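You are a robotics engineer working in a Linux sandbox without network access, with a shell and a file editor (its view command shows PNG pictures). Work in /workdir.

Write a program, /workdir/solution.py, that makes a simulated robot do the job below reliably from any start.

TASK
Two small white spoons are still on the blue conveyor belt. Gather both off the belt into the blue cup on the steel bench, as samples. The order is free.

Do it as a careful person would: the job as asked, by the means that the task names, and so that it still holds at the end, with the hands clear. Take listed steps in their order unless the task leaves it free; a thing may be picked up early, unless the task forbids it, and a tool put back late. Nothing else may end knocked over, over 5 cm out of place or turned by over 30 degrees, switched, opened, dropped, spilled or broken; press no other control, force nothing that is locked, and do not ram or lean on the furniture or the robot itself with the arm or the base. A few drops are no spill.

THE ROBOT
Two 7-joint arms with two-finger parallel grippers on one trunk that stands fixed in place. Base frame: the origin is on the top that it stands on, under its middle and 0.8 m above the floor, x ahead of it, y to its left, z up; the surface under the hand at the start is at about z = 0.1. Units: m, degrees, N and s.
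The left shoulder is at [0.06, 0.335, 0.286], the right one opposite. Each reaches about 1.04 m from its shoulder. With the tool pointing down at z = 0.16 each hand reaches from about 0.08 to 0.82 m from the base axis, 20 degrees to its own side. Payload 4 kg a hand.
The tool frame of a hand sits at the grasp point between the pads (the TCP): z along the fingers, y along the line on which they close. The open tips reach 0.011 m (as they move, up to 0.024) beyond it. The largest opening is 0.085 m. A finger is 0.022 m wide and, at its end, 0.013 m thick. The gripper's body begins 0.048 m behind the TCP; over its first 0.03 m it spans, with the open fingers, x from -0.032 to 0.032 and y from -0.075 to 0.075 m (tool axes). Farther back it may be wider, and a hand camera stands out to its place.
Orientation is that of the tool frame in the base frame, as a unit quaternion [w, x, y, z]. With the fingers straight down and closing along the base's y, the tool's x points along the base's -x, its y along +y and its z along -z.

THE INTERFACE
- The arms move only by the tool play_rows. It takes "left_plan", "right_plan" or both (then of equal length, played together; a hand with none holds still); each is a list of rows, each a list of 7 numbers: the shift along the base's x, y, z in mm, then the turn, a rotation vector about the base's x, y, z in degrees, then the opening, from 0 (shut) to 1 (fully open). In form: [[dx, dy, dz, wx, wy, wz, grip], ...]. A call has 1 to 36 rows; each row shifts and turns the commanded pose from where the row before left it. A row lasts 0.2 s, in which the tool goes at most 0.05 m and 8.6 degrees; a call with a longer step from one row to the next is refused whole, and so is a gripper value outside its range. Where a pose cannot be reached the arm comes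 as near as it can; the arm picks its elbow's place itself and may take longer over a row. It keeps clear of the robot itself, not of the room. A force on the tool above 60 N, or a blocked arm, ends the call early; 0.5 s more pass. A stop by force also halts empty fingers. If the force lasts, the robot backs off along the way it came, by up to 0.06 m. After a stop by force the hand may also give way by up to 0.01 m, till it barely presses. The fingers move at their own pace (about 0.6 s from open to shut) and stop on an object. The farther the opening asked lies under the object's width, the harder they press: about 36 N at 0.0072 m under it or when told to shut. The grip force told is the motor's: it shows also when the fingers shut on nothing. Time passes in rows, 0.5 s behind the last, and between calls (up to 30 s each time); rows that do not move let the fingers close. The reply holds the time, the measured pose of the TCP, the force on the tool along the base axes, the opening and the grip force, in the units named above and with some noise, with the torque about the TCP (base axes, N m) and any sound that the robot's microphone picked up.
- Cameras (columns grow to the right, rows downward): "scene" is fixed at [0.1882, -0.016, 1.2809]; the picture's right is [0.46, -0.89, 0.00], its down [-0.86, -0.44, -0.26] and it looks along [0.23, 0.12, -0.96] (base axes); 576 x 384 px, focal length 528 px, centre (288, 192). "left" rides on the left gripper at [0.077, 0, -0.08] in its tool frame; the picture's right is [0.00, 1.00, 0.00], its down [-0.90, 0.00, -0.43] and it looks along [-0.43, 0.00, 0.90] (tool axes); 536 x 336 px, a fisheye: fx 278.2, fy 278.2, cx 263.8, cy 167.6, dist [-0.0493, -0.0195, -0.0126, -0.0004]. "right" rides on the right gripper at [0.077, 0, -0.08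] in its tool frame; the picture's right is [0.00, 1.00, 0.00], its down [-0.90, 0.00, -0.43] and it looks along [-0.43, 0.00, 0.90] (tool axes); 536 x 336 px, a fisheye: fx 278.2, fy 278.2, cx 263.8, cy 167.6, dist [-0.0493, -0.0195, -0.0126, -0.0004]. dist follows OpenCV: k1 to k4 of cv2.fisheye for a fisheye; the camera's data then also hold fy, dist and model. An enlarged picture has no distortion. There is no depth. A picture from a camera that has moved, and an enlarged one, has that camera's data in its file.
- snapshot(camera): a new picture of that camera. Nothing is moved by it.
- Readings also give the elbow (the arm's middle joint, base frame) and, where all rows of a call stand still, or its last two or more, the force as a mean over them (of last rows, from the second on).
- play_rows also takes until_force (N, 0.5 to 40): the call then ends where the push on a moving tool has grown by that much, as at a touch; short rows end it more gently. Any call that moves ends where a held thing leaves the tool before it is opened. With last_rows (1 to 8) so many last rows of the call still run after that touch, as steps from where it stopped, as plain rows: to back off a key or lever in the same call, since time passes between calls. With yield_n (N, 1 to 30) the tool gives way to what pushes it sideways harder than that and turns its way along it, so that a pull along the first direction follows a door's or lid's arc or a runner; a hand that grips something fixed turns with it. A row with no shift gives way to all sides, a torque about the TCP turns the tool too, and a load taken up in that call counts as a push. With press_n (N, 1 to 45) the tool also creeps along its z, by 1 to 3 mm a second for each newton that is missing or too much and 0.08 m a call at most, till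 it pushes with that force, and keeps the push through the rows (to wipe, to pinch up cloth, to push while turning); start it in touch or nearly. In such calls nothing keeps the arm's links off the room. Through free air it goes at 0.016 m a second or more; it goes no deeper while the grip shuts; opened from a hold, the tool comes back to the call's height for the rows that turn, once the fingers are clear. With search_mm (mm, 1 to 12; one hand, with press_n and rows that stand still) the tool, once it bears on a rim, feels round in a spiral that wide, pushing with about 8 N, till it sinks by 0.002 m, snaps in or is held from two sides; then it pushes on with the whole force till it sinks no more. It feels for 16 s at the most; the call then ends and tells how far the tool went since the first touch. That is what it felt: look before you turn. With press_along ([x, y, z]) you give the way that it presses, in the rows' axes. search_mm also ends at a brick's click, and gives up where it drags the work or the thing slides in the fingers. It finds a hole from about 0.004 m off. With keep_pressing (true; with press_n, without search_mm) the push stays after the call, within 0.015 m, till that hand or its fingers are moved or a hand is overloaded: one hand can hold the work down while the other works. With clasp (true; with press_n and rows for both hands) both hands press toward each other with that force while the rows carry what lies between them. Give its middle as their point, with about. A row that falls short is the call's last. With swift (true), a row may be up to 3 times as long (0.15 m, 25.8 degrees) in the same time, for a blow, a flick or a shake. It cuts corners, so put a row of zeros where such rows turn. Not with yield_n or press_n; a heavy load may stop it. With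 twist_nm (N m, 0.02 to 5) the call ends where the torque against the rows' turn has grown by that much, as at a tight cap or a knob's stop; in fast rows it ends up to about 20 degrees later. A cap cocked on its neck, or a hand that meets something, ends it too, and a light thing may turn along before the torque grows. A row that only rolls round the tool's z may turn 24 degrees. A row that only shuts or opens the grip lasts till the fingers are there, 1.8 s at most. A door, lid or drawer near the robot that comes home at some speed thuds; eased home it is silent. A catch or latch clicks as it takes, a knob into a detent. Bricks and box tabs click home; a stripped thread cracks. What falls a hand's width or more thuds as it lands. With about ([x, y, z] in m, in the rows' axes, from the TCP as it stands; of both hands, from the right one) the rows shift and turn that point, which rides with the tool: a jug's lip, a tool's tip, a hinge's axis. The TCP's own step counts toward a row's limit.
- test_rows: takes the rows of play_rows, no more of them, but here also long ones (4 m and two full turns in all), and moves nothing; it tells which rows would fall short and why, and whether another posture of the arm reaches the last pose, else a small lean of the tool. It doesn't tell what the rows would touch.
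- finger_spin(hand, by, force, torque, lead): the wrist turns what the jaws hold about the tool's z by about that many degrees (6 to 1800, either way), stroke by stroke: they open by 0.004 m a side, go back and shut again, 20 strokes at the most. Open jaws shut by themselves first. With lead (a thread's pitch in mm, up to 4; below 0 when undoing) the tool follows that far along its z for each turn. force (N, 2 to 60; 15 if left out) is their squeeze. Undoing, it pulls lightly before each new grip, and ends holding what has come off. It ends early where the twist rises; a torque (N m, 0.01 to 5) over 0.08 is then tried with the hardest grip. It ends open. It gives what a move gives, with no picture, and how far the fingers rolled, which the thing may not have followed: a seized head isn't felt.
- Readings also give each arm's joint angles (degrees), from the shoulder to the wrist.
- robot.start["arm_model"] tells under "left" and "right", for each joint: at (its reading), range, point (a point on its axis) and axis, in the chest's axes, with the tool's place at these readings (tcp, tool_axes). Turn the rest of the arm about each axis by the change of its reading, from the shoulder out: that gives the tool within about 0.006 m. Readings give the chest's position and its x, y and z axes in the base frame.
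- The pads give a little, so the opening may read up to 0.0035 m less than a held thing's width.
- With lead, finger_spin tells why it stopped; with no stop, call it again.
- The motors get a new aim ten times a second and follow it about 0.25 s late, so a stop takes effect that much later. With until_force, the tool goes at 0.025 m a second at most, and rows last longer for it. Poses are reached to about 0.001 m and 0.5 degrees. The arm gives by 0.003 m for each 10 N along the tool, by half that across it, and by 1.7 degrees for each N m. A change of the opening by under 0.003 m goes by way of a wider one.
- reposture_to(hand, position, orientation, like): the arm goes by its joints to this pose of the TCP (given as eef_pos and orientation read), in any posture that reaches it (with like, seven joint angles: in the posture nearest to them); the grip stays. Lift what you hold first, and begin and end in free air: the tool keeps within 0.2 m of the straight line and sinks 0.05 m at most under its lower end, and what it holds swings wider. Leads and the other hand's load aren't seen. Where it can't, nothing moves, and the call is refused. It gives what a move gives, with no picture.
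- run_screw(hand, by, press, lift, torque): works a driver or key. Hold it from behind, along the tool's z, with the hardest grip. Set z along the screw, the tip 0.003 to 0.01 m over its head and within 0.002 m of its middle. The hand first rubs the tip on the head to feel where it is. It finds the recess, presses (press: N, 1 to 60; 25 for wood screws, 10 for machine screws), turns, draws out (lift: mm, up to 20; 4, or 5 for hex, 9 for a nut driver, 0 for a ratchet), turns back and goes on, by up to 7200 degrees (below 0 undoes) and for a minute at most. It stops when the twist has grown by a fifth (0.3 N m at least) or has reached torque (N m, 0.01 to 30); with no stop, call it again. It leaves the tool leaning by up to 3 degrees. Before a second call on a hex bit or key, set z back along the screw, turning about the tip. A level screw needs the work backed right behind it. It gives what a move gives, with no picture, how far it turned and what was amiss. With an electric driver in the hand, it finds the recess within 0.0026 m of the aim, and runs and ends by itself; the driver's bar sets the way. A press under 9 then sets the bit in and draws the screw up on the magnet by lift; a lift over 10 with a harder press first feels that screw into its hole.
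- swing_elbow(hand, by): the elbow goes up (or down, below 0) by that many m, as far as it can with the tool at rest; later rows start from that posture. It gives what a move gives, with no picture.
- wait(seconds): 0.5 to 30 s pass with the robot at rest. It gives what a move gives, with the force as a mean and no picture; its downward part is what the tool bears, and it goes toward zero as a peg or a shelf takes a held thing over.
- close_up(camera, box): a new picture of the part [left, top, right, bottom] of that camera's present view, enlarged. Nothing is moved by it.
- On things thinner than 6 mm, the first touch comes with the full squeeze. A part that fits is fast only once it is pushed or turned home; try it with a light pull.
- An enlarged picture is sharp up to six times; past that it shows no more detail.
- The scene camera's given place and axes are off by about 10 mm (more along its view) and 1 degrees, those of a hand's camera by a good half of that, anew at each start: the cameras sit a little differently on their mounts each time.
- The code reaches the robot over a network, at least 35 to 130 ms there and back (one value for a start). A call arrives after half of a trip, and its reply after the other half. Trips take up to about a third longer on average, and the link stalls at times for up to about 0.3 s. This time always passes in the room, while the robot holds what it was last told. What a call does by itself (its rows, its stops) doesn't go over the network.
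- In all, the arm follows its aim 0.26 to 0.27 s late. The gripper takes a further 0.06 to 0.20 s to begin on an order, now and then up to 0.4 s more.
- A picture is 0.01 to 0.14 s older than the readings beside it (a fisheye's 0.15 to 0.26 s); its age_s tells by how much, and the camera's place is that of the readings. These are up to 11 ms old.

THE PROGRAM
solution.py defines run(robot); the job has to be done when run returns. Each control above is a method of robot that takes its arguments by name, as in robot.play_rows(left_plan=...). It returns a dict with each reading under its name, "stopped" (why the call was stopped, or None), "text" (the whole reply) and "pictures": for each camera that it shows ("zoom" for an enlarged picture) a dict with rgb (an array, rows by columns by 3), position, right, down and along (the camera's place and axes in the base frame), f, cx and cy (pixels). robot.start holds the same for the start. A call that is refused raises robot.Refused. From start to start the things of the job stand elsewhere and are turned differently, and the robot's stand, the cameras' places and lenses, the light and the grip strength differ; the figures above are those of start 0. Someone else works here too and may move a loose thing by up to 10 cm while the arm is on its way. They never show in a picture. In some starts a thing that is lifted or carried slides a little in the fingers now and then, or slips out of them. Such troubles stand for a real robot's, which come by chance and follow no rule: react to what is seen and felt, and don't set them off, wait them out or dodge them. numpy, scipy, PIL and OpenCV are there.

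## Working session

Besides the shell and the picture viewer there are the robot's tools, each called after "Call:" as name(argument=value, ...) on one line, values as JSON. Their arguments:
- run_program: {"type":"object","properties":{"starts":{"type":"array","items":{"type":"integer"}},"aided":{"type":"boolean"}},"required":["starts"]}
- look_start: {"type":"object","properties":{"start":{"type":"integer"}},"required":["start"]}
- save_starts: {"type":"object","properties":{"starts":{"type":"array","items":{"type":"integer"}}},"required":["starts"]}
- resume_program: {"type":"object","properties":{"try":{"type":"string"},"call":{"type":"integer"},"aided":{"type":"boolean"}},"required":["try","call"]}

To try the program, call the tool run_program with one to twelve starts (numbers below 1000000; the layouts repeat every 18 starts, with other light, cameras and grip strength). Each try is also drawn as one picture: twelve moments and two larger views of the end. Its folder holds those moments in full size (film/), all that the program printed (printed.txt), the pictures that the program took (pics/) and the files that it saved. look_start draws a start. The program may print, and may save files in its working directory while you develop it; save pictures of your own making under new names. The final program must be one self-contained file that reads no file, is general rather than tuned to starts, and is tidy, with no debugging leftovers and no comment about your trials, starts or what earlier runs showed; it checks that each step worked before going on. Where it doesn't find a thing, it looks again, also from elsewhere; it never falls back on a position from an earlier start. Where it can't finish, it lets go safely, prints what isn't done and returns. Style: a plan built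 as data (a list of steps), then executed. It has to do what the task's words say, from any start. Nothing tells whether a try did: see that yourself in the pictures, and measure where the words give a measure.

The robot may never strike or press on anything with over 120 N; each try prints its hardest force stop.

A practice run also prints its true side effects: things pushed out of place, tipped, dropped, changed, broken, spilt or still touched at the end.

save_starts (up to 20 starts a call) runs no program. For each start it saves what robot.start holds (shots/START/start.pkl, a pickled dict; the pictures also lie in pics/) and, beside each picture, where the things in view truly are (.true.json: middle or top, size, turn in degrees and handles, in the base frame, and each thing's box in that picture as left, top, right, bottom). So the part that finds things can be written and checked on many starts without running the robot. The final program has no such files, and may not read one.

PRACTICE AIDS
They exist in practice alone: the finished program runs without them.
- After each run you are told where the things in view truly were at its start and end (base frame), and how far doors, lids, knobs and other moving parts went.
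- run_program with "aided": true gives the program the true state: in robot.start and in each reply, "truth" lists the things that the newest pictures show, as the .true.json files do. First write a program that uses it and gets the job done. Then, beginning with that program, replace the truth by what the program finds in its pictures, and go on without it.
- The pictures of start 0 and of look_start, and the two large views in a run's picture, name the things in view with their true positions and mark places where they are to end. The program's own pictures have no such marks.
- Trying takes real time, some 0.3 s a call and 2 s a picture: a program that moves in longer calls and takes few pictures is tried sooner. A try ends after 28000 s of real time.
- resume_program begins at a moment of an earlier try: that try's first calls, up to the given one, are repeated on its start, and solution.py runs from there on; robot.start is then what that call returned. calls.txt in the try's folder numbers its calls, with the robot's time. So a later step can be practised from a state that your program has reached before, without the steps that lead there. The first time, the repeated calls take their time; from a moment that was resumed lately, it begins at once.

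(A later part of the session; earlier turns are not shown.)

Call:
run_program(starts=[0,1,2,3,4,5], aided=true)

```text
start 0: the program ran to its end; ended at 116 s after 110 calls; force stops 0; side effects: none; picture: runs/008_start0/film.png
truly, at the start (base frame, m): plastic spoon middle [0.538, 0.012, 0.103], turned 22.0 degrees; sample cup middle [0.409, 0.185, 0.028], turned -28.0 degrees; plastic spoon middle [0.67, 0.046, 0.103], turned -35.0 degrees; encoder arm middle [0.331, 0.132, 0.129], turned to -0.0 degrees (shut 0.0, open 100.0); measuring wheel middle [0.315, 0.094, 0.132], turned to -0.0 degrees (shut 0.0, open 360.0); tub lid middle [0.3, 0.405, 0.056], turned -90.0 degrees; pressure knob middle [0.5, 0.534, 0.232], turned to 180.0 degrees (shut 0.0, open 180.0); batch tub middle [0.3, 0.405, 0.029], turned -90.0 degrees; catch tray middle [0.254, -0.071, 0.025], turned -90.0 degrees; sensor cable middle [0.642, -0.403, 0.14]; scorched spoon middle [0.329, -0.345, 0.007], turned -93.0 degrees; air shut-off valve middle [0.5, 0.6, 0.231], turned to 90.0 degrees (shut 0.0, open 90.0); valve cable middle [0.733, 0.38, 0.088]; air hose middle [0.771, 0.375, 0.151]; inspection dish middle [0.295, -0.375, 0.008], turned -90.0 degrees; condensate cup middle [0.5, 0.539, 0.035], turned -90.0 degrees
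truly, at the end (base frame, m): plastic spoon middle [0.414, 0.187, 0.007], turned -1.0 degrees; sample cup middle [0.409, 0.185, 0.028], turned -28.0 degrees; plastic spoon middle [0.662, 0.044, 0.103], turned -36.0 degrees; air shut-off valve middle [0.5, 0.6, 0.231], turned to 90.0 degrees (shut 0.0, open 90.0); pressure knob middle [0.5, 0.534, 0.232], turned to 180.0 degrees (shut 0.0, open 180.0); reject tray middle [0.85, 0.153, 0.02], turned -90.0 degrees; front pusher middle [0.8, 0.268, 0.072], slid to 0.0 (shut 0.0, open 0.06); spray bottle trigger middle [0.517, 0.784, 0.225], turned to -0.0 degrees (shut 0.0, open 20.0); encoder arm middle [0.331, 0.132, 0.129], turned to -0.0 degrees (shut 0.0, open 100.0); sensor cable middle [0.811, 0.315, 0.125]; measuring wheel middle [0.315, 0.094, 0.132], turned to -0.0 degrees (shut 0.0, open 360.0); air hose middle [0.771, 0.375, 0.151]; rear pusher middle [0.89, 0.279, 0.072], slid to 0.0 (shut 0.0, open 0.06); valve cable middle [0.733, 0.38, 0.088]; bench scale middle [0.23, 0.55, 0.021], turned -90.0 degrees; pre-inked stamp middle [0.29, 0.75, 0.038], turned -90.0 degrees
truly, parts that move: encoder arm turns from 0 (shut) to 100 (open) degrees: -0 at the start, -0 to -0 on the way, -0 at the end; measuring wheel turns from 0 (shut) to 360 (open) degrees: -0 at the start, -0 to -0 on the way, -0 at the end; pressure knob turns from 0 (shut) to 180 (open) degrees: 180 at the start, 180 to 180 on the way, 180 at the end; air shut-off valve turns from 0 (shut) to 90 (open) degrees: 90 at the start, 90 to 90 on the way, 90 at the end; spray bottle trigger turns from 0 (shut) to 20 (open) degrees: -0 at the start, -0 to -0 on the way, -0 at the end; tare key slides from 0 (shut) to 2 (open) mm: -0 at the start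, -0 to -0 on the way, -0 at the end; front pusher slides from 0 (shut) to 60 (open) mm: 0 at the start, 0 to 0 on the way, 0 at the end; rear pusher slides from 0 (shut) to 60 (open) mm: 0 at the start, 0 to 0 on the way, 0 at the end
.9, 81.1] [0.4183, -0.1486, 0.4171] 0.0852 0.1  []
90.6 right [0.6721 0.0431 0.145 ] -35 err [-34.7  -6.6   2.7] [29.6, 61.4, -10.4, 35.0, 9.3, 83.4, 73.9] [0.3836, -0.1533, 0.4883] 0.0421 0.0  []
93.9 right [0.6721 0.0431 0.115 ] -35 err [-34.7  -6.2  13. ] [29.4, 61.7, -10.5, 37.9, 9.4, 79.9, 73.5] [0.385, -0.1519, 0.4849] 0.0421 0.0 STOP stopped in row 13 (right hand): the force on the tool changed by as mu []
touch [0.6374 0.0369 0.128 ]
94.7 right [0.6374 0.0369 0.1295] -70 err [ 0.5 -0.8 -1.1] [29.3, 61.7, -10.5, 37.8, 9.4, 80.1, 73.7] [0.3833, -0.1542, 0.4878] 0.0421 0.1  []
96.0 right [0.6374 0.0369 0.1295] -70 err [ 0.5 -0.7 -0.8] [29.3, 61.7, -10.5, 37.7, 9.4, 80.1, 73.7] [0.3833, -0.1542, 0.4878] 0.0002 26.5  []
97.2 right [0.6374 0.0369 0.1595] -70 err [ 0.1  0.4 -0.1] [29.6, 60.8, -10.6, 34.1, 9.3, 84.5, 73.9] [0.382, -0.1525, 0.4907] 0.0002 26.6  []
LOST on lift
98.3 right [0.6374 0.0369 0.2095] -70 err [-0.6 -0.5  0.3] [30.3, 60.9, -10.5, 24.4, 9.1, 94.2, 74.8] [0.3796, -0.1483, 0.4901] 0.085 0.0  []
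TRUTH [([0.666, 0.045, 0.103], -35.0, 0)] [0.409 0.185 0.028]
100.2 right [0.6374 0.0369 0.22  ] -70 err [-0.3 -0.2 -1. ] [30.5, 61.3, -10.4, 21.9, 9.1, 96.4, 75.0] [0.3815, -0.1465, 0.4886] 0.085 0.0  []
102.2 right [ 0.6316 -0.0041  0.2   ] -125 err [ 0.  -0.2 -0.2] [28.9, 54.3, -2.8, 39.9, 2.9, 85.3, 24.0] [0.361, -0.1678, 0.5326] 0.085 0.1  []
105.2 right [0.7151 0.0106 0.19  ] -35 err [-29.6  -7.5   2.8] [27.7, 72.5, -8.7, 1.1, 8.3, 105.2, 86.8] [0.4177, -0.1502, 0.4124] 0.085 0.2  []
107.3 right [0.6701 0.0421 0.145 ] -35 err [-29.3  -7.1  -0.4] [29.5, 61.3, -9.2, 35.6, 8.1, 82.3, 80.0] [0.3827, -0.1521, 0.4881] 0.0426 0.0  []
110.5 right [0.6701 0.0421 0.115 ] -35 err [-29.1  -7.7  13. ] [29.4, 61.8, -9.2, 37.6, 8.2, 79.8, 79.8] [0.3839, -0.1514, 0.482] 0.0426 0.1 STOP stopped in row 13 (right hand): the force on the tool changed by as mu []
touch [0.641  0.0344 0.128 ]
111.4 right [0.641  0.0344 0.1295] -65 err [ 0.  -0.1 -0.7] [29.4, 61.8, -9.2, 37.4, 8.2, 80.0, 79.9] [0.3839, -0.1514, 0.482] 0.0426 0.1  []
112.7 right [0.641  0.0344 0.1295] -65 err [ 0.1 -0.1 -0.3] [29.4, 61.8, -9.2, 37.3, 8.2, 80.1, 79.9] [0.3839, -0.1514, 0.482] 0.0 26.2  []
113.9 right [0.641  0.0344 0.1595] -65 err [-0.4  0.4  0.5] [29.6, 60.9, -9.3, 33.7, 8.1, 84.6, 80.1] [0.3806, -0.1512, 0.4905] 0.0 26.5  []
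LOST on lift
115.5 right [0.641  0.0344 0.2095] -65 err [ 0.1  0.8 -0.2] [30.2, 60.8, -9.3, 24.9, 8.0, 93.3, 80.7] [0.3782, -0.1507, 0.4945] 0.0846 0.1  []

start 1: the program ran to its end; ended at 102 s after 102 calls; force stops 0; side effects: none; picture: runs/008_start1/film.png
truly, at the start (base frame, m): plastic spoon middle [0.588, -0.038, 0.103], turned 22.0 degrees; sample cup middle [0.139, 0.003, 0.028], turned 12.0 degrees; plastic spoon middle [0.522, -0.039, 0.103], turned -87.0 degrees; encoder arm middle [0.381, 0.081, 0.129], turned to -0.0 degrees (shut 0.0, open 100.0); measuring wheel middle [0.365, 0.044, 0.132], turned to -0.0 degrees (shut 0.0, open 360.0); tub lid middle [0.35, 0.355, 0.056], turned -90.0 degrees; catch tray middle [0.304, -0.121, 0.025], turned -90.0 degrees; pressure knob middle [0.55, 0.484, 0.232], turned to 180.0 degrees (shut 0.0, open 180.0); batch tub middle [0.35, 0.355, 0.029], turned -90.0 degrees; scorched spoon middle [0.379, -0.395, 0.007], turned -93.0 degrees; air shut-off valve middle [0.55, 0.55, 0.231], turned to 90.0 degrees (shut 0.0, open 90.0); inspection dish middle [0.345, -0.425, 0.008], turned -90.0 degrees; sensor cable middle [0.692, -0.453, 0.14]; scorched spoon middle [0.314, -0.456, 0.007], turned 86.0 degrees
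truly, at the end (base frame, m): plastic spoon middle [0.407, -0.015, 0.103], turned 104.0 degrees; sample cup middle [0.139, 0.003, 0.028], turned 12.0 degrees; plastic spoon middle [0.522, -0.039, 0.103], turned -87.0 degrees; measuring wheel middle [0.365, 0.044, 0.132], turned to -0.0 degrees (shut 0.0, open 360.0); encoder arm middle [0.381, 0.081, 0.129], turned to -0.0 degrees (shut 0.0, open 100.0); catch tray middle [0.304, -0.121, 0.025], turned -90.0 degrees; air shut-off valve middle [0.55, 0.55, 0.231], turned to 90.0 degrees (shut 0.0, open 90.0); pressure knob middle [0.55, 0.484, 0.232], turned to 180.0 degrees (shut 0.0, open 180.0); spray bottle trigger middle [0.568, 0.734, 0.225], turned to -0.0 degrees (shut 0.0, open 20.0); pre-inked stamp middle [0.34, 0.7, 0.038], turned -90.0 degrees; tub lid middle [0.35, 0.355, 0.056], turned -90.0 degrees; bench scale middle [0.28, 0.5, 0.021], turned -90.0 degrees; marker pen middle [0.39, 0.62, 0.009], turned -10.0 degrees; batch tub middle [0.35, 0.355, 0.029], turned -90.0 degrees; batch card middle [0.23, 0.675, 0.001], turned -86.0 degrees; tare key middle [0.212, 0.457, 0.036], slid to -0.0 (shut 0.0, open 0.002)
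truly, parts that move: encoder arm turns from 0 (shut) to 100 (open) degrees: -0 at the start, -0 to -0 on the way, -0 at the end; measuring wheel turns from 0 (shut) to 360 (open) degrees: -0 at the start, -0 to -0 on the way, -0 at the end; pressure knob turns from 0 (shut) to 180 (open) degrees: 180 at the start, 180 to 180 on the way, 180 at the end; air shut-off valve turns from 0 (shut) to 90 (open) degrees: 90 at the start, 90 to 90 on the way, 90 at the end; spray bottle trigger turns from 0 (shut) to 20 (open) degrees: -0 at the start, -0 to -0 on the way, -0 at the end; tare key slides from 0 (shut) to 2 (open) mm: -0 at the start, -0 to -0 on the way, -0 at the end; front pusher slides from 0 (shut) to 60 (open) mm: 0 at the start, 0 to 0 on the way, 0 at the end; rear pusher slides from 0 (shut) to 60 (open) mm: 0 at the start, 0 to 0 on the way, 0 at the end
7 -0.0218  0.145 ] 14 err [0.6 0.1 1.5] [8.1, 43.3, -55.7, 95.7, 39.8, 62.4, 118.5] [0.3441, -0.2992, 0.5974] 0.0614 0.2  []
81.2 right [ 0.4087 -0.0218  0.115 ] 14 err [ 0.5 -0.6 13. ] [8.6, 44.8, -54.4, 96.9, 41.1, 60.2, 117.4] [0.3526, -0.2911, 0.5878] 0.0614 0.8 STOP stopped in row 11 (right hand): the force on the tool changed by as mu []
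touch [ 0.4092 -0.0224  0.128 ]
82.0 right [ 0.4092 -0.0224  0.135 ] 14 err [-0.6  0.6 -0.3] [6.4, 44.1, -56.0, 97.6, 40.0, 58.9, 118.6] [0.3468, -0.3049, 0.5913] 0.0614 0.0  []
83.3 right [ 0.4092 -0.0224  0.135 ] 14 err [-0.4  0.5 -0.5] [6.4, 44.1, -56.0, 97.6, 40.0, 58.9, 118.6] [0.3468, -0.3049, 0.5913] 0.0 25.8  []
84.5 right [ 0.4092 -0.0224  0.165 ] 14 err [-1.   0.3 -0.1] [7.5, 41.8, -56.9, 94.5, 38.2, 64.6, 119.5] [0.334, -0.3023, 0.6002] 0.0 25.9  []
LOST on lift
85.6 right [ 0.4092 -0.0224  0.215 ] 14 err [-0.1  0.7 -3.1] [6.5, 38.7, -59.3, 89.8, 34.7, 71.2, 122.6] [0.3196, -0.3108, 0.6169] 0.0851 0.1  []
TRUTH [([0.407, -0.015, 0.103], 104.0, 180), ([0.522, -0.039, 0.103], -87.0, 0)] [0.139 0.003 0.028]
87.6 right [ 0.4092 -0.0224  0.22  ] 14 err [-0.2  0.9 -1.5] [6.4, 38.4, -59.6, 89.1, 34.3, 72.1, 122.9] [0.3135, -0.3083, 0.6207] 0.0851 0.1  []
90.7 right [ 0.4215 -0.0732  0.2   ] -76 err [-0.9  1.3  0.6] [11.4, 28.8, -36.1, 95.4, 19.1, 61.9, 51.0] [0.2556, -0.2969, 0.6565] 0.0851 0.0  []
93.8 right [ 0.4652 -0.0005  0.19  ] 14 err [-2.4  1.4 -0.1] [10.3, 46.1, -55.9, 79.7, 38.0, 73.9, 126.4] [0.3557, -0.2852, 0.5787] 0.0851 0.0  []
95.0 right [ 0.4087 -0.0218  0.145 ] 14 err [-3.6  1.4  1.6] [8.6, 43.0, -55.5, 95.8, 39.4, 62.4, 118.2] [0.3414, -0.2952, 0.598] 0.0612 0.0  []
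97.8 right [ 0.4087 -0.0218  0.115 ] 14 err [-1.3  1.4 14.8] [8.9, 44.5, -54.5, 96.7, 40.6, 60.3, 117.7] [0.3489, -0.2932, 0.5901] 0.0617 0.8 STOP stopped in row 10 (right hand): the force on the tool changed by as mu []
touch [ 0.4074 -0.0204  0.1298]
98.6 right [ 0.4074 -0.0204  0.1368] 14 err [-0.5 -0.2  0.4] [6.4, 43.7, -56.0, 97.8, 39.7, 58.7, 118.8] [0.3435, -0.3039, 0.5934] 0.061 0.0  []
100.1 right [ 0.4074 -0.0204  0.1368] 14 err [-0.3 -0.2  0.5] [6.4, 43.7, -56.0, 97.8, 39.7, 58.7, 118.8] [0.3435, -0.3039, 0.5934] 0.0 25.4  []
101.3 right [ 0.4074 -0.0204  0.1668] 14 err [0.  0.7 0.6] [8.1, 41.8, -56.7, 93.7, 37.7, 65.4, 119.8] [0.3372, -0.2982, 0.605] 0.0 25.4  []
LOST on lift
102.4 right [ 0.4074 -0.0204  0.2168] 14 err [-2.3  0.7 -0.2] [6.8, 38.2, -59.4, 89.5, 34.1, 71.7, 122.7] [0.3143, -0.3087, 0.6202] 0.0851 0.1  []

start 2: the program ran to its end; ended at 82 s after 74 calls; force stops 0; side effects: none; picture: runs/008_start2/film.png
truly, at the start (base frame, m): plastic spoon middle [0.538, -0.038, 0.103], turned 22.0 degrees; sample cup middle [0.455, 0.16, 0.028], turned 61.0 degrees; plastic spoon middle [0.64, -0.025, 0.103], turned 132.0 degrees; encoder arm middle [0.331, 0.081, 0.129], turned to -0.0 degrees (shut 0.0, open 100.0); measuring wheel middle [0.315, 0.044, 0.132], turned to -0.0 degrees (shut 0.0, open 360.0); pressure knob middle [0.5, 0.484, 0.232], turned to 180.0 degrees (shut 0.0, open 180.0); tub lid middle [0.3, 0.355, 0.056], turned -90.0 degrees; sensor cable middle [0.642, -0.453, 0.14]; batch tub middle [0.3, 0.355, 0.029], turned -90.0 degrees; air shut-off valve middle [0.5, 0.55, 0.231], turned to 90.0 degrees (shut 0.0, open 90.0); scorched spoon middle [0.329, -0.395, 0.007], turned -93.0 degrees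; catch tray middle [0.254, -0.121, 0.025], turned -90.0 degrees; condensate cup middle [0.5, 0.489, 0.035], turned -90.0 degrees; valve cable middle [0.733, 0.33, 0.088]; inspection dish middle [0.295, -0.425, 0.008], turned -90.0 degrees; air hose middle [0.771, 0.325, 0.151]
truly, at the end (base frame, m): plastic spoon middle [0.461, 0.16, 0.007], turned 0.0 degrees; sample cup middle [0.455, 0.16, 0.028], turned 60.0 degrees; plastic spoon middle [0.463, 0.169, 0.012], turned 99.0 degrees; encoder arm middle [0.331, 0.081, 0.129], turned to -0.0 degrees (shut 0.0, open 100.0); measuring wheel middle [0.315, 0.044, 0.132], turned to -0.0 degrees (shut 0.0, open 360.0); air shut-off valve middle [0.5, 0.55, 0.231], turned to 90.0 degrees (shut 0.0, open 90.0); pressure knob middle [0.5, 0.484, 0.232], turned to 180.0 degrees (shut 0.0, open 180.0); tub lid middle [0.3, 0.355, 0.056], turned -90.0 degrees; catch tray middle [0.254, -0.121, 0.025], turned -90.0 degrees; batch tub middle [0.3, 0.355, 0.029], turned -90.0 degrees; valve cable middle [0.733, 0.33, 0.088]; front pusher middle [0.8, 0.218, 0.072], slid to 0.0 (shut 0.0, open 0.06); air hose middle [0.771, 0.325, 0.151]; sensor cable middle [0.811, 0.264, 0.125]; pre-inked stamp middle [0.29, 0.7, 0.038], turned -90.0 degrees; spray bottle middle [0.53, 0.7, 0.135], turned -70.0 degrees
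truly, parts that move: encoder arm turns from 0 (shut) to 100 (open) degrees: -0 at the start, -0 to -0 on the way, -0 at the end; measuring wheel turns from 0 (shut) to 360 (open) degrees: -0 at the start, -0 to -0 on the way, -0 at the end; pressure knob turns from 0 (shut) to 180 (open) degrees: 180 at the start, 180 to 180 on the way, 180 at the end; air shut-off valve turns from 0 (shut) to 90 (open) degrees: 90 at the start, 90 to 90 on the way, 90 at the end; main switch turns from 0 (shut) to 90 (open) degrees: 90 at the start, 90 to 90 on the way, 90 at the end; spray bottle trigger turns from 0 (shut) to 20 (open) degrees: -0 at the start, -0 to -0 on the way, -0 at the end; front pusher slides from 0 (shut) to 60 (open) mm: 0 at the start, 0 to 0 on the way, 0 at the end; tare key slides from 0 (shut) to 2 (open) mm: -0 at the start, -0 to -0 on the way, -0 at the end
0651  0.2   ] -138 err [-0.2  0.8  0.2] [15.9, 46.5, -23.9, 59.4, 17.7, 77.4, 5.1] [0.3559, -0.2539, 0.5742] 0.085 0.0  []
57.4 right [ 0.6801 -0.0696  0.19  ] -48 err [ 0.9 -1.5  1.2] [14.2, 61.9, -37.1, 31.7, 32.0, 91.7, 99.1] [0.4184, -0.2457, 0.4898] 0.085 0.0  []
58.7 right [ 0.6367 -0.0213  0.145 ] -48 err [ 1.7 -0.4 -0.1] [15.9, 60.6, -38.5, 45.6, 33.2, 81.7, 89.5] [0.4143, -0.2356, 0.4983] 0.0428 0.1  []
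62.2 right [ 0.6367 -0.0213  0.115 ] -48 err [ 1.  -0.7  7. ] [15.5, 61.6, -38.0, 47.9, 33.5, 78.7, 88.8] [0.4194, -0.238, 0.4908] 0.0428 0.7 STOP stopped in row 14 (right hand): the force on the tool changed by as mu []
touch [ 0.6377 -0.022   0.122 ]
62.9 right [ 0.6377 -0.022   0.1235] -48 err [-0.3 -1.  -0.6] [15.3, 61.4, -38.1, 48.2, 33.4, 78.6, 88.8] [0.4158, -0.2401, 0.4907] 0.0428 0.0  []
64.1 right [ 0.6377 -0.022   0.1235] -48 err [ 0.2 -0.1  1. ] [15.4, 61.3, -38.0, 48.0, 33.4, 78.7, 88.8] [0.4158, -0.2401, 0.4907] 0.0248 34.0  []
65.3 right [ 0.6377 -0.022   0.1535] -48 err [-0.6 -0.3  0.1] [15.9, 59.9, -38.3, 45.3, 32.6, 82.4, 89.8] [0.4088, -0.2352, 0.501] 0.0248 33.8  []
67.1 right [ 0.6377 -0.022   0.21  ] -48 err [-0.6  1.5 -0.7] [17.9, 58.0, -38.2, 37.6, 31.6, 90.6, 92.0] [0.3994, -0.2286, 0.5134] 0.0248 33.1  []
69.1 right [0.455 0.16  0.21 ] -90 err [-0.8  0.2 -0.6] [40.7, 52.2, -29.5, 47.7, 23.0, 84.7, 27.8] [0.3144, -0.1184, 0.5442] 0.0063 32.4  []
69.8 right [0.455 0.16  0.21 ] -90 err [-0.7  0.1 -0.6] [40.7, 52.1, -29.6, 47.8, 23.0, 84.6, 28.0] [0.3149, -0.1196, 0.5471] 0.0063 32.1  []
rel [-4. -1. -2.] 91 -180.0
73.9 right [0.455 0.16  0.13 ] -90 err [ 0.1 -0.3 -0.4] [39.4, 55.7, -29.4, 56.2, 25.0, 73.6, 25.2] [0.3318, -0.1141, 0.5287] 0.0063 32.1  []
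rel [-4. -0. -3.] 91 179.0
75.9 right [0.455 0.16  0.095] -90 err [ 0.4  0.4 -0.2] [39.4, 57.8, -28.6, 58.4, 25.7, 69.4, 24.4] [0.3367, -0.1099, 0.5157] 0.0063 31.8  []
rel [-3. -0. -3.] 91 179.0
78.1 right [0.455 0.16  0.07 ] -90 err [-0.1 -2.  -0.3] [39.3, 59.2, -28.0, 60.4, 26.2, 66.2, 23.9] [0.3421, -0.108, 0.5041] 0.0063 32.1  []
79.1 right [0.455 0.16  0.07 ] -90 err [-0.2 -1.8  0. ] [39.3, 59.2, -28.0, 60.3, 26.2, 66.2, 24.0] [0.3421, -0.108, 0.5041] 0.0127 0.0  []
80.3 right [0.455 0.16  0.16 ] -90 err [ 0.1  0.  -1.2] [39.3, 54.4, -30.9, 53.5, 25.3, 77.6, 25.5] [0.3274, -0.1192, 0.5347] 0.0127 0.0  []
81.2 right [0.455 0.1   0.21 ] -90 err [-0.6 -0.9 -0.2] [32.5, 45.5, -32.6, 62.6, 23.1, 77.7, 28.0] [0.313, -0.1738, 0.5823] 0.0127 0.1  []
TRUTH [] [0.455 0.16  0.028]

start 3: the program ran to its end; ended at 123 s after 117 calls; force stops 0; side effects: none; picture: runs/008_start3/film.png
truly, at the start (base frame, m): plastic spoon middle [0.588, -0.038, 0.103], turned 22.0 degrees; sample cup middle [0.167, 0.193, 0.028], turned -158.0 degrees; plastic spoon middle [0.675, -0.197, 0.103], turned -46.0 degrees; encoder arm middle [0.381, 0.081, 0.129], turned to -0.0 degrees (shut 0.0, open 100.0); measuring wheel middle [0.365, 0.044, 0.132], turned to -0.0 degrees (shut 0.0, open 360.0); catch tray middle [0.304, -0.121, 0.025], turned -90.0 degrees; tub lid middle [0.35, 0.355, 0.056], turned -90.0 degrees; scorched spoon middle [0.379, -0.395, 0.007], turned -93.0 degrees; batch tub middle [0.35, 0.355, 0.029], turned -90.0 degrees; inspection dish middle [0.345, -0.425, 0.008], turned -90.0 degrees; sensor cable middle [0.692, -0.453, 0.14]; pressure knob middle [0.55, 0.484, 0.232], turned to 180.0 degrees (shut 0.0, open 180.0)
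truly, at the end (base frame, m): plastic spoon middle [0.168, 0.187, 0.007], turned 7.0 degrees; sample cup middle [0.167, 0.193, 0.028], turned -158.0 degrees; plastic spoon middle [0.41, 0.058, 0.103], turned 71.0 degrees; measuring wheel middle [0.365, 0.044, 0.132], turned to -2.8 degrees (shut 0.0, open 360.0); encoder arm middle [0.381, 0.081, 0.129], turned to -0.0 degrees (shut 0.0, open 100.0); catch tray middle [0.304, -0.121, 0.025], turned -90.0 degrees; air shut-off valve middle [0.55, 0.55, 0.231], turned to 90.0 degrees (shut 0.0, open 90.0); pressure knob middle [0.55, 0.484, 0.232], turned to 180.0 degrees (shut 0.0, open 180.0); spray bottle trigger middle [0.568, 0.734, 0.225], turned to -0.0 degrees (shut 0.0, open 20.0); tub lid middle [0.35, 0.355, 0.056], turned -90.0 degrees; batch tub middle [0.35, 0.355, 0.029], turned -90.0 degrees; pre-inked stamp middle [0.34, 0.7, 0.038], turned -90.0 degrees; bench scale middle [0.28, 0.5, 0.021], turned -90.0 degrees; marker pen middle [0.39, 0.62, 0.009], turned -10.0 degrees; batch card middle [0.23, 0.675, 0.001], turned -86.0 degrees; tare key middle [0.212, 0.457, 0.036], slid to -0.0 (shut 0.0, open 0.002)
truly, parts that move: encoder arm turns from 0 (shut) to 100 (open) degrees: -0 at the start, -0 to -0 on the way, -0 at the end; measuring wheel turns from 0 (shut) to 360 (open) degrees: -0 at the start, -2.8 to -0 on the way, -2.8 at the end; pressure knob turns from 0 (shut) to 180 (open) degrees: 180 at the start, 180 to 180 on the way, 180 at the end; air shut-off valve turns from 0 (shut) to 90 (open) degrees: 90 at the start, 90 to 90 on the way, 90 at the end; spray bottle trigger turns from 0 (shut) to 20 (open) degrees: -0 at the start, -0 to -0 on the way, -0 at the end; tare key slides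 from 0 (shut) to 2 (open) mm: -0 at the start, -0 to -0 on the way, -0 at the end; front pusher slides from 0 (shut) to 60 (open) mm: 0 at the start, 0 to 0 on the way, 0 at the end; rear pusher slides from 0 (shut) to 60 (open) mm: 0 at the start, 0 to 0 on the way, 0 at the end
] [0.3307, -0.2349, 0.5937] 0.0847 0.0  []
101.3 right [0.4077 0.0514 0.145 ] -19 err [ 5.7 -0.5  6. ] [24.0, 41.5, -39.8, 86.7, 30.0, 59.9, 89.2] [0.3163, -0.2239, 0.6017] 0.0635 3.5  []
102.6 right [0.4077 0.0514 0.115 ] -19 err [ 4.3  1.1 36.2] [23.9, 41.3, -40.0, 87.1, 30.0, 59.3, 89.2] [0.3117, -0.2262, 0.6047] 0.0624 0.0 STOP stopped in row 3 (right hand): the force on the tool changed by as muc []
touch [0.412  0.0525 0.1512]
103.4 right [0.412  0.0525 0.1582] -20 err [ 0.3  0.5 -1.2] [22.6, 40.0, -40.7, 88.9, 29.8, 57.0, 89.3] [0.3107, -0.2321, 0.6104] 0.0622 0.1  []
105.0 right [0.412  0.0525 0.1582] -20 err [ 0.3  0.3 -0.8] [22.4, 39.9, -40.8, 89.0, 29.7, 56.8, 89.4] [0.3083, -0.2343, 0.6082] 0.0 17.2  []
106.2 right [0.412  0.0525 0.1882] -20 err [-1.1  0.7 -0.9] [23.3, 39.0, -41.6, 84.1, 27.9, 64.4, 90.9] [0.3053, -0.2333, 0.6137] 0.0 17.3  []
LOST on lift
107.3 right [0.412  0.0525 0.2382] -20 err [ 0.4  0.4 -0.9] [23.2, 36.3, -42.9, 78.6, 25.8, 72.0, 93.1] [0.2889, -0.2415, 0.6276] 0.085 0.1  []
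TRUTH [([0.41, 0.058, 0.103], 71.0, 180)] [0.167 0.193 0.028]
109.3 right [0.412  0.0525 0.22  ] -20 err [ 0.   0.5 -1.6] [23.3, 37.3, -42.4, 80.5, 26.6, 69.4, 92.3] [0.2931, -0.2364, 0.6236] 0.085 0.1  []
112.4 right [0.3905 0.0013 0.2   ] -109 err [ 0.7 -0.9 -1.9] [33.4, 28.8, -19.6, 91.4, 13.4, 61.9, 13.8] [0.2315, -0.2232, 0.6554] 0.085 0.1  []
115.5 right [0.4667 0.0385 0.19  ] -19 err [ 1.7 -1.8 -0.8] [19.8, 42.4, -41.2, 77.1, 28.8, 68.0, 98.5] [0.3281, -0.2415, 0.5996] 0.085 0.1  []
116.7 right [0.4077 0.0514 0.145 ] -19 err [ 6.  -0.5  5. ] [23.7, 40.8, -39.7, 88.4, 30.5, 57.8, 89.0] [0.3108, -0.2268, 0.6114] 0.0636 3.1  []
118.1 right [0.4077 0.0514 0.115 ] -19 err [ 5.2  0.8 34.6] [23.6, 40.5, -39.8, 89.0, 30.6, 56.8, 88.9] [0.3089, -0.2289, 0.6082] 0.0624 0.9 STOP stopped in row 3 (right hand): the force on the tool changed by as muc []
touch [0.4129 0.0522 0.1496]
118.9 right [0.4129 0.0522 0.1566] -19 err [-0.1  0.9 -0.8] [22.1, 39.2, -40.7, 90.7, 30.3, 54.5, 89.1] [0.308, -0.2366, 0.6154] 0.0609 0.1  []
120.4 right [0.4129 0.0522 0.1566] -19 err [ 0.4  0.8 -1.1] [22.1, 39.2, -40.6, 90.8, 30.3, 54.3, 89.0] [0.3069, -0.2384, 0.6162] 0.0 17.6  []
121.7 right [0.4129 0.0522 0.1866] -19 err [ 0.4  0.2 -0.7] [22.9, 38.2, -41.4, 85.7, 28.6, 62.2, 90.6] [0.3024, -0.2369, 0.6212] 0.0 17.1  []
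LOST on lift
122.8 right [0.4129 0.0522 0.2366] -19 err [-1.3  0.4  0.5] [22.4, 35.2, -43.2, 80.7, 25.9, 69.5, 92.9] [0.285, -0.2452, 0.6334] 0.085 0.1  []

start 4: the program ran to its end; ended at 91 s after 74 calls; force stops 0; side effects: none; picture: runs/008_start4/film.png
truly, at the start (base frame, m): plastic spoon middle [0.538, -0.038, 0.103], turned 22.0 degrees; sample cup middle [0.139, 0.196, 0.028], turned 78.0 degrees; plastic spoon middle [0.511, -0.168, 0.103], turned 79.0 degrees; encoder arm middle [0.331, 0.081, 0.129], turned to -0.0 degrees (shut 0.0, open 100.0); measuring wheel middle [0.315, 0.044, 0.132], turned to -0.0 degrees (shut 0.0, open 360.0); sensor cable middle [0.642, -0.453, 0.14]; pressure knob middle [0.5, 0.484, 0.232], turned to 180.0 degrees (shut 0.0, open 180.0); scorched spoon middle [0.329, -0.395, 0.007], turned -93.0 degrees; tub lid middle [0.3, 0.355, 0.056], turned -90.0 degrees; catch tray middle [0.254, -0.121, 0.025], turned -90.0 degrees; inspection dish middle [0.295, -0.425, 0.008], turned -90.0 degrees; batch tub middle [0.3, 0.355, 0.029], turned -90.0 degrees; air shut-off valve middle [0.5, 0.55, 0.231], turned to 90.0 degrees (shut 0.0, open 90.0); main switch middle [0.321, -0.555, 0.082], turned to 90.0 degrees (shut 0.0, open 90.0); scorched spoon middle [0.264, -0.456, 0.007], turned 86.0 degrees; sensor cable middle [0.805, -0.463, 0.14]
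truly, at the end (base frame, m): plastic spoon middle [0.137, 0.199, 0.007], turned 105.0 degrees; sample cup middle [0.139, 0.196, 0.028], turned 78.0 degrees; plastic spoon middle [0.133, 0.189, 0.013], turned -169.0 degrees; encoder arm middle [0.331, 0.081, 0.129], turned to -0.0 degrees (shut 0.0, open 100.0); measuring wheel middle [0.315, 0.044, 0.132], turned to -0.0 degrees (shut 0.0, open 360.0); tub lid middle [0.3, 0.355, 0.056], turned -90.0 degrees; batch tub middle [0.3, 0.355, 0.029], turned -90.0 degrees; air shut-off valve middle [0.5, 0.55, 0.231], turned to 90.0 degrees (shut 0.0, open 90.0); tare key middle [0.162, 0.457, 0.036], slid to -0.0 (shut 0.0, open 0.002); pressure knob middle [0.5, 0.484, 0.232], turned to 180.0 degrees (shut 0.0, open 180.0); spray bottle trigger middle [0.518, 0.734, 0.225], turned to -0.0 degrees (shut 0.0, open 20.0); bench scale middle [0.23, 0.5, 0.021], turned -90.0 degrees; catch tray middle [0.254, -0.121, 0.025], turned -90.0 degrees; sample tray middle [0.0, 0.5, 0.006], turned -90.0 degrees; pre-inked stamp middle [0.29, 0.7, 0.038], turned -90.0 degrees; spray bottle middle [0.53, 0.7, 0.135], turned -70.0 degrees
truly, parts that move: encoder arm turns from 0 (shut) to 100 (open) degrees: -0 at the start, -0 to -0 on the way, -0 at the end; measuring wheel turns from 0 (shut) to 360 (open) degrees: -0 at the start, -0 to -0 on the way, -0 at the end; pressure knob turns from 0 (shut) to 180 (open) degrees: 180 at the start, 180 to 180 on the way, 180 at the end; air shut-off valve turns from 0 (shut) to 90 (open) degrees: 90 at the start, 90 to 90 on the way, 90 at the end; main switch turns from 0 (shut) to 90 (open) degrees: 90 at the start, 90 to 90 on the way, 90 at the end; speed dial turns from 0 (shut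) to 120 (open) degrees: 0 at the start, 0 to 0 on the way, 0 at the end; spray bottle trigger turns from 0 (shut) to 20 (open) degrees: -0 at the start, -0 to -0 on the way, -0 at the end; front pusher slides from 0 (shut) to 60 (open) mm: 0 at the start, 0 to 0 on the way, 0 at the end
50.0, -63.4, 75.7, 43.7, 79.9, 121.2] [0.3677, -0.4148, 0.5605] 0.0854 0.1  []
62.0 right [ 0.4996 -0.2269  0.19  ] -101 err [-0.6 -0.6  0.5] [-15.5, 33.0, -44.3, 94.7, 25.3, 62.8, 42.9] [0.2739, -0.3964, 0.6426] 0.0854 0.1  []
63.8 right [ 0.512  -0.1631  0.145 ] -101 err [-1.9 -0.1  0.3] [-4.6, 39.3, -40.6, 92.6, 28.7, 58.9, 34.2] [0.3203, -0.3575, 0.6157] 0.0423 0.1  []
67.2 right [ 0.512  -0.1631  0.115 ] -101 err [-0.7 -0.5  7.2] [-3.9, 41.1, -39.2, 94.0, 30.1, 55.8, 33.2] [0.3337, -0.3533, 0.6056] 0.0423 0.2 STOP stopped in row 14 (right hand): the force on the tool changed by as mu []
touch [ 0.5113 -0.1636  0.1222]
68.0 right [ 0.5113 -0.1636  0.1237] -101 err [-0.2 -0.1 -0.5] [-3.9, 41.0, -39.2, 93.9, 30.0, 56.0, 33.3] [0.3304, -0.3567, 0.6084] 0.0423 0.0  []
69.6 right [ 0.5113 -0.1636  0.1237] -101 err [-0.1 -0.3  0.4] [-4.0, 40.9, -39.3, 93.9, 30.0, 56.1, 33.3] [0.3301, -0.3552, 0.6069] 0.0259 26.7  []
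71.0 right [ 0.5113 -0.1636  0.1537] -101 err [ 0.6 -0.7  0.3] [-4.8, 38.6, -40.6, 91.7, 27.9, 60.2, 35.1] [0.3168, -0.3585, 0.6208] 0.0259 26.7  []
72.8 right [ 0.5113 -0.1636  0.21  ] -101 err [ 0.2 -0.6 -1. ] [-5.7, 34.8, -42.5, 86.8, 24.6, 68.0, 38.0] [0.2941, -0.3609, 0.6343] 0.0259 26.9  []
76.7 right [0.139 0.196 0.21 ] 22 err [-0.7 -0.8  0.4] [50.8, 50.1, -65.7, 75.4, 44.9, 81.6, 88.0] [0.2698, -0.0867, 0.5596] 0.0259 27.0  []
77.5 right [0.139 0.196 0.21 ] 22 err [-0.2 -1.  -0.1] [50.7, 50.0, -65.6, 75.6, 44.9, 81.4, 87.9] [0.269, -0.0892, 0.5631] 0.0259 26.3  []
rel [-4. -1. 21.] 1 -179.53783941701158
82.2 right [0.139 0.196 0.13 ] 22 err [-0.1  0.7  1. ] [50.9, 55.4, -62.4, 81.9, 49.9, 72.5, 83.9] [0.2826, -0.068, 0.5298] 0.0259 26.4  []
rel [-4.  0. 20.] 1 -179.53783941701158
84.3 right [0.139 0.196 0.095] 22 err [ 0.1 -0.2  0.5] [51.3, 57.8, -60.2, 84.2, 52.2, 68.5, 82.3] [0.2849, -0.0569, 0.5152] 0.0259 26.7  []
rel [-4.  0. 20.] 1 -179.53783941701158
86.4 right [0.139 0.196 0.07 ] 22 err [ 0.1  0.5 -0.6] [51.9, 59.7, -58.5, 85.3, 53.9, 65.8, 81.2] [0.2857, -0.0528, 0.5031] 0.0259 27.3  []
87.7 right [0.139 0.196 0.07 ] 22 err [ 0.3  0.5 -0.6] [51.8, 59.7, -58.5, 85.3, 53.9, 65.8, 81.2] [0.2876, -0.0509, 0.5044] 0.0334 0.0  []
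88.9 right [0.139 0.196 0.16 ] 22 err [-0.5  0.2  0.9] [50.7, 53.2, -63.7, 79.9, 47.9, 75.7, 85.4] [0.2761, -0.078, 0.5425] 0.0334 0.1  []
90.0 right [0.1948 0.218  0.21  ] 22 err [-0.1  0.3 -0.1] [49.3, 53.1, -64.1, 67.2, 46.2, 84.7, 96.1] [0.2872, -0.0799, 0.5434] 0.0334 0.1  []
TRUTH [] [0.139 0.196 0.028]

start 5: the program ran to its end; ended at 100 s after 75 calls; force stops 0; side effects: none; picture: runs/008_start5/film.png
truly, at the start (base frame, m): plastic spoon middle [0.587, -0.388, 0.103], turned 22.0 degrees; sample cup middle [0.109, -0.061, 0.028], turned -7.0 degrees; plastic spoon middle [0.687, -0.468, 0.103], turned -14.0 degrees; pressure knob middle [0.55, 0.134, 0.232], turned to 180.0 degrees (shut 0.0, open 180.0); encoder arm middle [0.381, -0.269, 0.129], turned to -0.0 degrees (shut 0.0, open 100.0); measuring wheel middle [0.365, -0.306, 0.132], turned to -0.0 degrees (shut 0.0, open 360.0); tub lid middle [0.35, 0.005, 0.056], turned -90.0 degrees; air shut-off valve middle [0.55, 0.2, 0.231], turned to 90.0 degrees (shut 0.0, open 90.0); batch tub middle [0.35, 0.005, 0.029], turned -90.0 degrees; catch tray middle [0.304, -0.471, 0.025], turned -90.0 degrees; condensate cup middle [0.55, 0.139, 0.035], turned -90.0 degrees; valve cable middle [0.783, -0.02, 0.088]; air hose middle [0.821, -0.025, 0.151]; bench scale middle [0.28, 0.15, 0.021], turned -90.0 degrees; tare key middle [0.212, 0.107, 0.036], slid to -0.0 (shut 0.0, open 0.002); scorched spoon middle [0.379, -0.745, 0.007], turned -93.0 degrees
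truly, at the end (base frame, m): plastic spoon middle [0.104, -0.057, 0.007], turned 110.0 degrees; sample cup middle [0.109, -0.062, 0.028], turned -6.0 degrees; plastic spoon middle [0.115, -0.058, 0.012], turned -176.0 degrees; tare key middle [0.212, 0.107, 0.036], slid to -0.0 (shut 0.0, open 0.002); tub lid middle [0.35, 0.005, 0.056], turned -90.0 degrees; batch tub middle [0.35, 0.005, 0.029], turned -90.0 degrees; bench scale middle [0.28, 0.15, 0.021], turned -90.0 degrees; sample tray middle [0.05, 0.15, 0.006], turned -90.0 degrees; encoder arm middle [0.381, -0.269, 0.129], turned to -0.0 degrees (shut 0.0, open 100.0); measuring wheel middle [0.365, -0.306, 0.132], turned to -0.0 degrees (shut 0.0, open 360.0); spray bottle trigger middle [0.568, 0.384, 0.225], turned to -0.0 degrees (shut 0.0, open 20.0); pressure knob middle [0.55, 0.134, 0.232], turned to 180.0 degrees (shut 0.0, open 180.0); batch card middle [0.23, 0.325, 0.001], turned -86.0 degrees; marker pen middle [0.39, 0.27, 0.009], turned -10.0 degrees
truly, parts that move: pressure knob turns from 0 (shut) to 180 (open) degrees: 180 at the start, 180 to 180 on the way, 180 at the end; encoder arm turns from 0 (shut) to 100 (open) degrees: -0 at the start, -0 to -0 on the way, -0 at the end; measuring wheel turns from 0 (shut) to 360 (open) degrees: -0 at the start, -0 to -0 on the way, -0 at the end; air shut-off valve turns from 0 (shut) to 90 (open) degrees: 90 at the start, 90 to 90 on the way, 90 at the end; tare key slides from 0 (shut) to 2 (open) mm: -0 at the start, -0 to -0 on the way, -0 at the end; spray bottle trigger turns from 0 (shut) to 20 (open) degrees: -0 at the start, -0 to -0 on the way, -0 at the end; front pusher slides from 0 (shut) to 60 (open) mm: 0 at the start,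 0 to 0 on the way, 0 at the end; rear pusher slides from 0 (shut) to 60 (open) mm: 0 at the start, 0 to 0 on the way, 0 at the end
16.0, 84.7, 86.7] [0.3659, -0.4722, 0.5374] 0.085 0.0  []
70.2 right [ 0.6288 -0.4535  0.19  ] 166 err [ 1.  -0.7  0. ] [-12.9, 42.5, -0.9, 65.5, 0.6, 72.1, -1.9] [0.3332, -0.3991, 0.5966] 0.085 0.1  []
71.9 right [ 0.6919 -0.4692  0.145 ] 166 err [ 0.3 -0.8 -0.9] [-12.8, 54.4, -0.4, 49.7, 0.2, 75.7, -1.4] [0.3954, -0.4095, 0.5314] 0.0422 0.0  []
75.2 right [ 0.6919 -0.4692  0.115 ] 166 err [ 0.2 -0.8  7.1] [-12.7, 55.5, -0.3, 51.6, 0.2, 72.9, -1.5] [0.3991, -0.4092, 0.5247] 0.0422 0.4 STOP stopped in row 13 (right hand): the force on the tool changed by as mu []
touch [ 0.6921 -0.47    0.1221]
75.9 right [ 0.6921 -0.47    0.1236] 166 err [-0.3  0.1 -0.3] [-12.8, 55.4, -0.4, 51.6, 0.2, 72.9, -1.5] [0.3965, -0.4162, 0.5256] 0.0422 0.1  []
77.7 right [ 0.6921 -0.47    0.1236] 166 err [ 0.  -0.1  0.4] [-12.8, 55.4, -0.3, 51.6, 0.2, 73.0, -1.5] [0.398, -0.4129, 0.524] 0.0252 29.1  []
79.1 right [ 0.6921 -0.47    0.1536] 166 err [0.2 0.  0.7] [-12.8, 54.0, -0.3, 48.9, 0.2, 77.0, -1.4] [0.3894, -0.4084, 0.5322] 0.0252 28.5  []
80.1 right [ 0.6921 -0.47    0.21  ] 166 err [ 0.3 -0.2  0.8] [-12.7, 52.4, -0.2, 41.7, 0.0, 85.8, -1.4] [0.3859, -0.4077, 0.5404] 0.0252 28.7  []
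86.1 right [ 0.109 -0.061  0.21 ] 380 err [-0.6 -1.5 -0.6] [18.4, 9.0, -66.6, 122.8, 10.0, 53.7, 109.5] [0.1192, -0.3231, 0.7033] 0.0252 29.5  []
86.9 right [ 0.109 -0.061  0.21 ] 380 err [-0.2 -2.   0.3] [19.4, 9.4, -66.3, 122.2, 10.6, 54.6, 108.4] [0.1261, -0.3187, 0.7007] 0.0252 29.6  []
rel [-5. -2. 20.] 1 179.13914576889897
90.8 right [ 0.109 -0.061  0.13 ] 380 err [-0.2 -2.1  0.2] [36.1, 21.1, -54.1, 131.0, 27.2, 39.8, 90.2] [0.1825, -0.2528, 0.6788] 0.0252 28.8  []
rel [-5. -2. 21.] 1 179.13914576889897
92.9 right [ 0.109 -0.061  0.095] 380 err [ 0.1 -2.  -0.3] [43.4, 25.8, -46.5, 133.9, 35.5, 33.1, 82.3] [0.1943, -0.2128, 0.6677] 0.0252 29.1  []
rel [-5. -2. 21.] 1 179.13914576889897
94.9 right [ 0.109 -0.061  0.07 ] 380 err [ 0.1 -1.6 -0.9] [49.0, 29.2, -40.0, 135.6, 42.1, 27.9, 76.2] [0.1963, -0.1793, 0.656] 0.0252 28.4  []
96.5 right [ 0.109 -0.061  0.07 ] 380 err [ 0.  -1.6 -0.7] [49.0, 29.2, -40.0, 135.6, 42.1, 27.9, 76.1] [0.1963, -0.1793, 0.656] 0.0321 0.0  []
97.7 right [ 0.109 -0.061  0.16 ] 380 err [ 0.2 -1.1  0. ] [29.4, 17.4, -60.3, 128.0, 21.5, 45.4, 96.0] [0.1668, -0.2772, 0.6889] 0.0321 0.2  []
98.6 right [ 0.1654 -0.0406  0.21  ] 380 err [ 0.8 -1.6 -0.8] [17.2, 16.6, -63.5, 117.2, 17.7, 56.7, 110.4] [0.1771, -0.3028, 0.6943] 0.0321 0.1  []
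TRUTH [] [ 0.109 -0.061  0.028]
```

```bash
cd /workdir; for s in 0 1 3; do echo "== $s"; grep -n "MOVED\|LOST\|TRUTH\|left the\|thud\|rel \|sound" runs/008_start$s/printed.txt | cut -c1-330 | head -14; done; echo; grep -B3 -A3 "left the" runs/008_start1/printed.txt | head -8 | cut -c1-200;  grep -B3 -A3 "left the" runs/008_start3/printed.txt | head -8| cut -c1-200; grep -A3 "0.7" runs/008_start0/printed.txt | grep -m3 -A1 "\[0.7" | cut -c1-300; grep MOVED runs/008_start[245]/printed.txt
```

```text
== 0
7:TRUTH [([0.538, 0.012, 0.103], 22.0, 180), ([0.67, 0.046, 0.103], -35.0, 0)] [0.409 0.185 0.028]
20:rel [ 3.  5. 24.] 178 90.0
22:rel [ 3.  6. 23.] 178 90.0
24:rel [ 3.  5. 23.] 178 90.0
29:TRUTH [([0.67, 0.046, 0.103], -35.0, 0)] [0.409 0.185 0.028]
39:LOST on lift
41:TRUTH [([0.67, 0.047, 0.103], -35.0, 0)] [0.409 0.185 0.028]
51:LOST on lift
53:TRUTH [([0.668, 0.046, 0.103], -35.0, 0)] [0.409 0.185 0.028]
63:LOST on lift
65:TRUTH [([0.666, 0.045, 0.103], -35.0, 0)] [0.409 0.185 0.028]
75:LOST on lift
== 1
7:TRUTH [([0.588, -0.038, 0.103], 22.0, 180), ([0.522, -0.039, 0.103], -87.0, 0)] [0.139 0.003 0.028]
18:35.9 right [0.139 0.003 0.21 ] 17 err [284.7 -27.9   0.8] [11.8, 35.0, -46.5, 88.1, 27.0, 68.3, 78.9] [0.2948, -0.2869, 0.633] 0.0001 26.4 STOP stopped in row 6 (right hand): the held thing left the tool; the comma []
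19:LOST in carry [ 0.4237 -0.0249  0.2108]
21:TRUTH [([0.407, -0.015, 0.103], 104.0, 180), ([0.522, -0.039, 0.103], -87.0, 0)] [0.139 0.003 0.028]
31:LOST on lift
33:TRUTH [([0.407, -0.015, 0.103], 104.0, 180), ([0.522, -0.039, 0.103], -87.0, 0)] [0.139 0.003 0.028]
43:LOST on lift
45:TRUTH [([0.407, -0.015, 0.103], 104.0, 180), ([0.522, -0.039, 0.103], -87.0, 0)] [0.139 0.003 0.028]
55:LOST on lift
57:TRUTH [([0.407, -0.015, 0.103], 104.0, 180), ([0.522, -0.039, 0.103], -87.0, 0)] [0.139 0.003 0.028]
67:LOST on lift
== 3
7:TRUTH [([0.588, -0.038, 0.103], 22.0, 180), ([0.675, -0.197, 0.103], -46.0, 0)] [0.167 0.193 0.028]
12:MOVED hover [0.588, -0.038, 0.103] 22.0 [0.564, -0.102, 0.103] 25.0
24:47.8 right [0.167 0.193 0.21 ] 19 err [0.9 0.2 0.4] [50.6, 46.5, -56.7, 74.5, 38.2, 78.4, 92.7] [0.2561, -0.1022, 0.5796] 0.0 16.7 STOP stopped in row 1 (right hand): the held thing left the tool; the comma ['heard: thud']
25:rel [  2.  -6. 203.] 0 -11.642121420880358
26:LOST in carry [0.1679 0.1932 0.2104]
28:TRUTH [([0.675, -0.197, 0.103], -46.0, 0)] [0.167 0.193 0.028]
39:73.8 right [0.167 0.193 0.21 ] 19 err [ 82.1 -63.9   2.4] [38.8, 39.2, -50.6, 83.2, 30.8, 72.0, 95.9] [0.2708, -0.1714, 0.6154] 0.0002 15.0 STOP stopped in row 16 (right hand): the held thing left the tool; the comm []
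40:LOST in carry [0.2491 0.1291 0.2124]
42:TRUTH [([0.41, 0.058, 0.103], 71.0, 180)] [0.167 0.193 0.028]
52:LOST on lift
54:TRUTH [([0.41, 0.058, 0.103], 71.0, 180)] [0.167 0.193 0.028]
64:LOST on lift
66:TRUTH [([0.41, 0.058, 0.103], 71.0, 180)] [0.167 0.193 0.028]
76:LOST on lift

31.6 right [ 0.581  -0.0415  0.1262] -68 err [-0.9  0.8  0.4] [12.3, 51.1, -35.2, 70.0, 30.1, 65.5, 63.5] [0.3799, -0.2655, 0.5521] 0.0374 31.8  []
32.9 right [ 0.581  -0.0415  0.1562] -68 err [ 0.5 -0.2 -1. ] [13.0, 51.0, -35.7, 64.1, 28.3, 73.0, 65.8] [0.378, -0.2626, 0.556] 0.0374 31.4  []
34.2 right [ 0.581  -0.0415  0.21  ] -68 err [-0.5 -0.8  0.5] [13.5, 48.1, -36.5, 59.0, 26.6, 80.3, 67.5] [0.3626, -0.2635, 0.5676] 0.0374 31.2  []
35.9 right [0.139 0.003 0.21 ] 17 err [284.7 -27.9   0.8] [11.8, 35.0, -46.5, 88.1, 27.0, 68.3, 78.9] [0.2948, -0.2869, 0.633] 0.0001 26.4 STOP stopped in row 6 (right hand): the held thing left the t
LOST in carry [ 0.4237 -0.0249  0.2108]
37.4 right [ 0.4237 -0.0249  0.25  ] -38 err [ 0.4 -0.6 -1.4] [11.1, 32.7, -47.7, 84.2, 25.0, 73.6, 80.8] [0.2815, -0.2951, 0.639] 0.0851 0.2  []
TRUTH [([0.407, -0.015, 0.103], 104.0, 180), ([0.522, -0.039, 0.103], -87.0, 0)] [0.139 0.003 0.028]
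42.7 right [ 0.5569 -0.1041  0.1562] -65 err [ 0.6  0.3 -1. ] [4.4, 45.4, -38.1, 76.9, 28.4, 67.3, 70.0] [0.3552, -0.3136, 0.5826] 0.0376 20.4  []
43.8 right [ 0.5569 -0.1041  0.21  ] -65 err [ 1.1 -0.8 -0.5] [4.2, 42.3, -39.3, 72.0, 26.2, 74.6, 72.1] [0.3404, -0.3175, 0.6019] 0.0376 20.2  []
47.1 right [0.167 0.193 0.21 ] 19 err [ 0.4  0.2 -0.4] [50.7, 46.6, -56.6, 74.6, 38.3, 78.4, 92.4] [0.2587, -0.1019, 0.5814] 0.0279 0.0  []
47.8 right [0.167 0.193 0.21 ] 19 err [0.9 0.2 0.4] [50.6, 46.5, -56.7, 74.5, 38.2, 78.4, 92.7] [0.2561, -0.1022, 0.5796] 0.0 16.7 STOP stopped in row 1 (right hand): the held thing left the tool; the
rel [  2.  -6. 203.] 0 -11.642121420880358
LOST in carry [0.1679 0.1932 0.2104]
49.5 right [0.1679 0.1932 0.25  ] 19 err [ 0.8 -1.1  1. ] [50.7, 44.1, -57.7, 70.5, 36.3, 83.4, 94.6] [0.2511, -0.1119, 0.592] 0.085 0.0  []
--
56.9 right [0.7191 0.0116 0.19  ] -35 err [-39.6  -8.1   4.7] [28.1, 72.5, -12.6, 1.1, 12.4, 106.1, 75.4] [0.419, -0.1465, 0.4149] 0.085 0.2  []
58.4 right [0.6741 0.0431 0.145 ] -35 err [-39.5  -6.5   3.2] [29.1, 61.5, -12.9, 35.1, 11.5, 83.9, 67.2] [0.3874, -0.1551, 0.4893] 0.0422 0.0  []
--
73.2 right [0.7191 0.0126 0.19  ] -35 err [-38.4  -7.6   3. ] [27.9, 71.6, -10.6, 3.5, 10.2, 104.4, 76.2] [0.4154, -0.1471, 0.4215] 0.0851 0.1  []
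74.8 right [0.6741 0.0441 0.145 ] -35 err [-39.3  -8.3   5. ] [29.4, 61.1, -11.4, 35.4, 10.2, 83.7, 68.7] [0.3835, -0.1543, 0.4906] 0.0427 0.1  []
--
88.9 right [0.7171 0.0116 0.19  ] -35 err [-34.8  -6.7   2.8] [28.0, 72.1, -9.9, 2.1, 9.6, 104.9, 81.1] [0.4183, -0.1486, 0.4171] 0.0852 0.1  []
90.6 right [0.6721 0.0431 0.145 ] -35 err [-34.7  -6.6   2.7] [29.6, 61.4, -10.4, 35.0, 9.3, 83.4, 73.9] [0.3836, -0.1533, 0.4883] 0.0421 0.0  []
```

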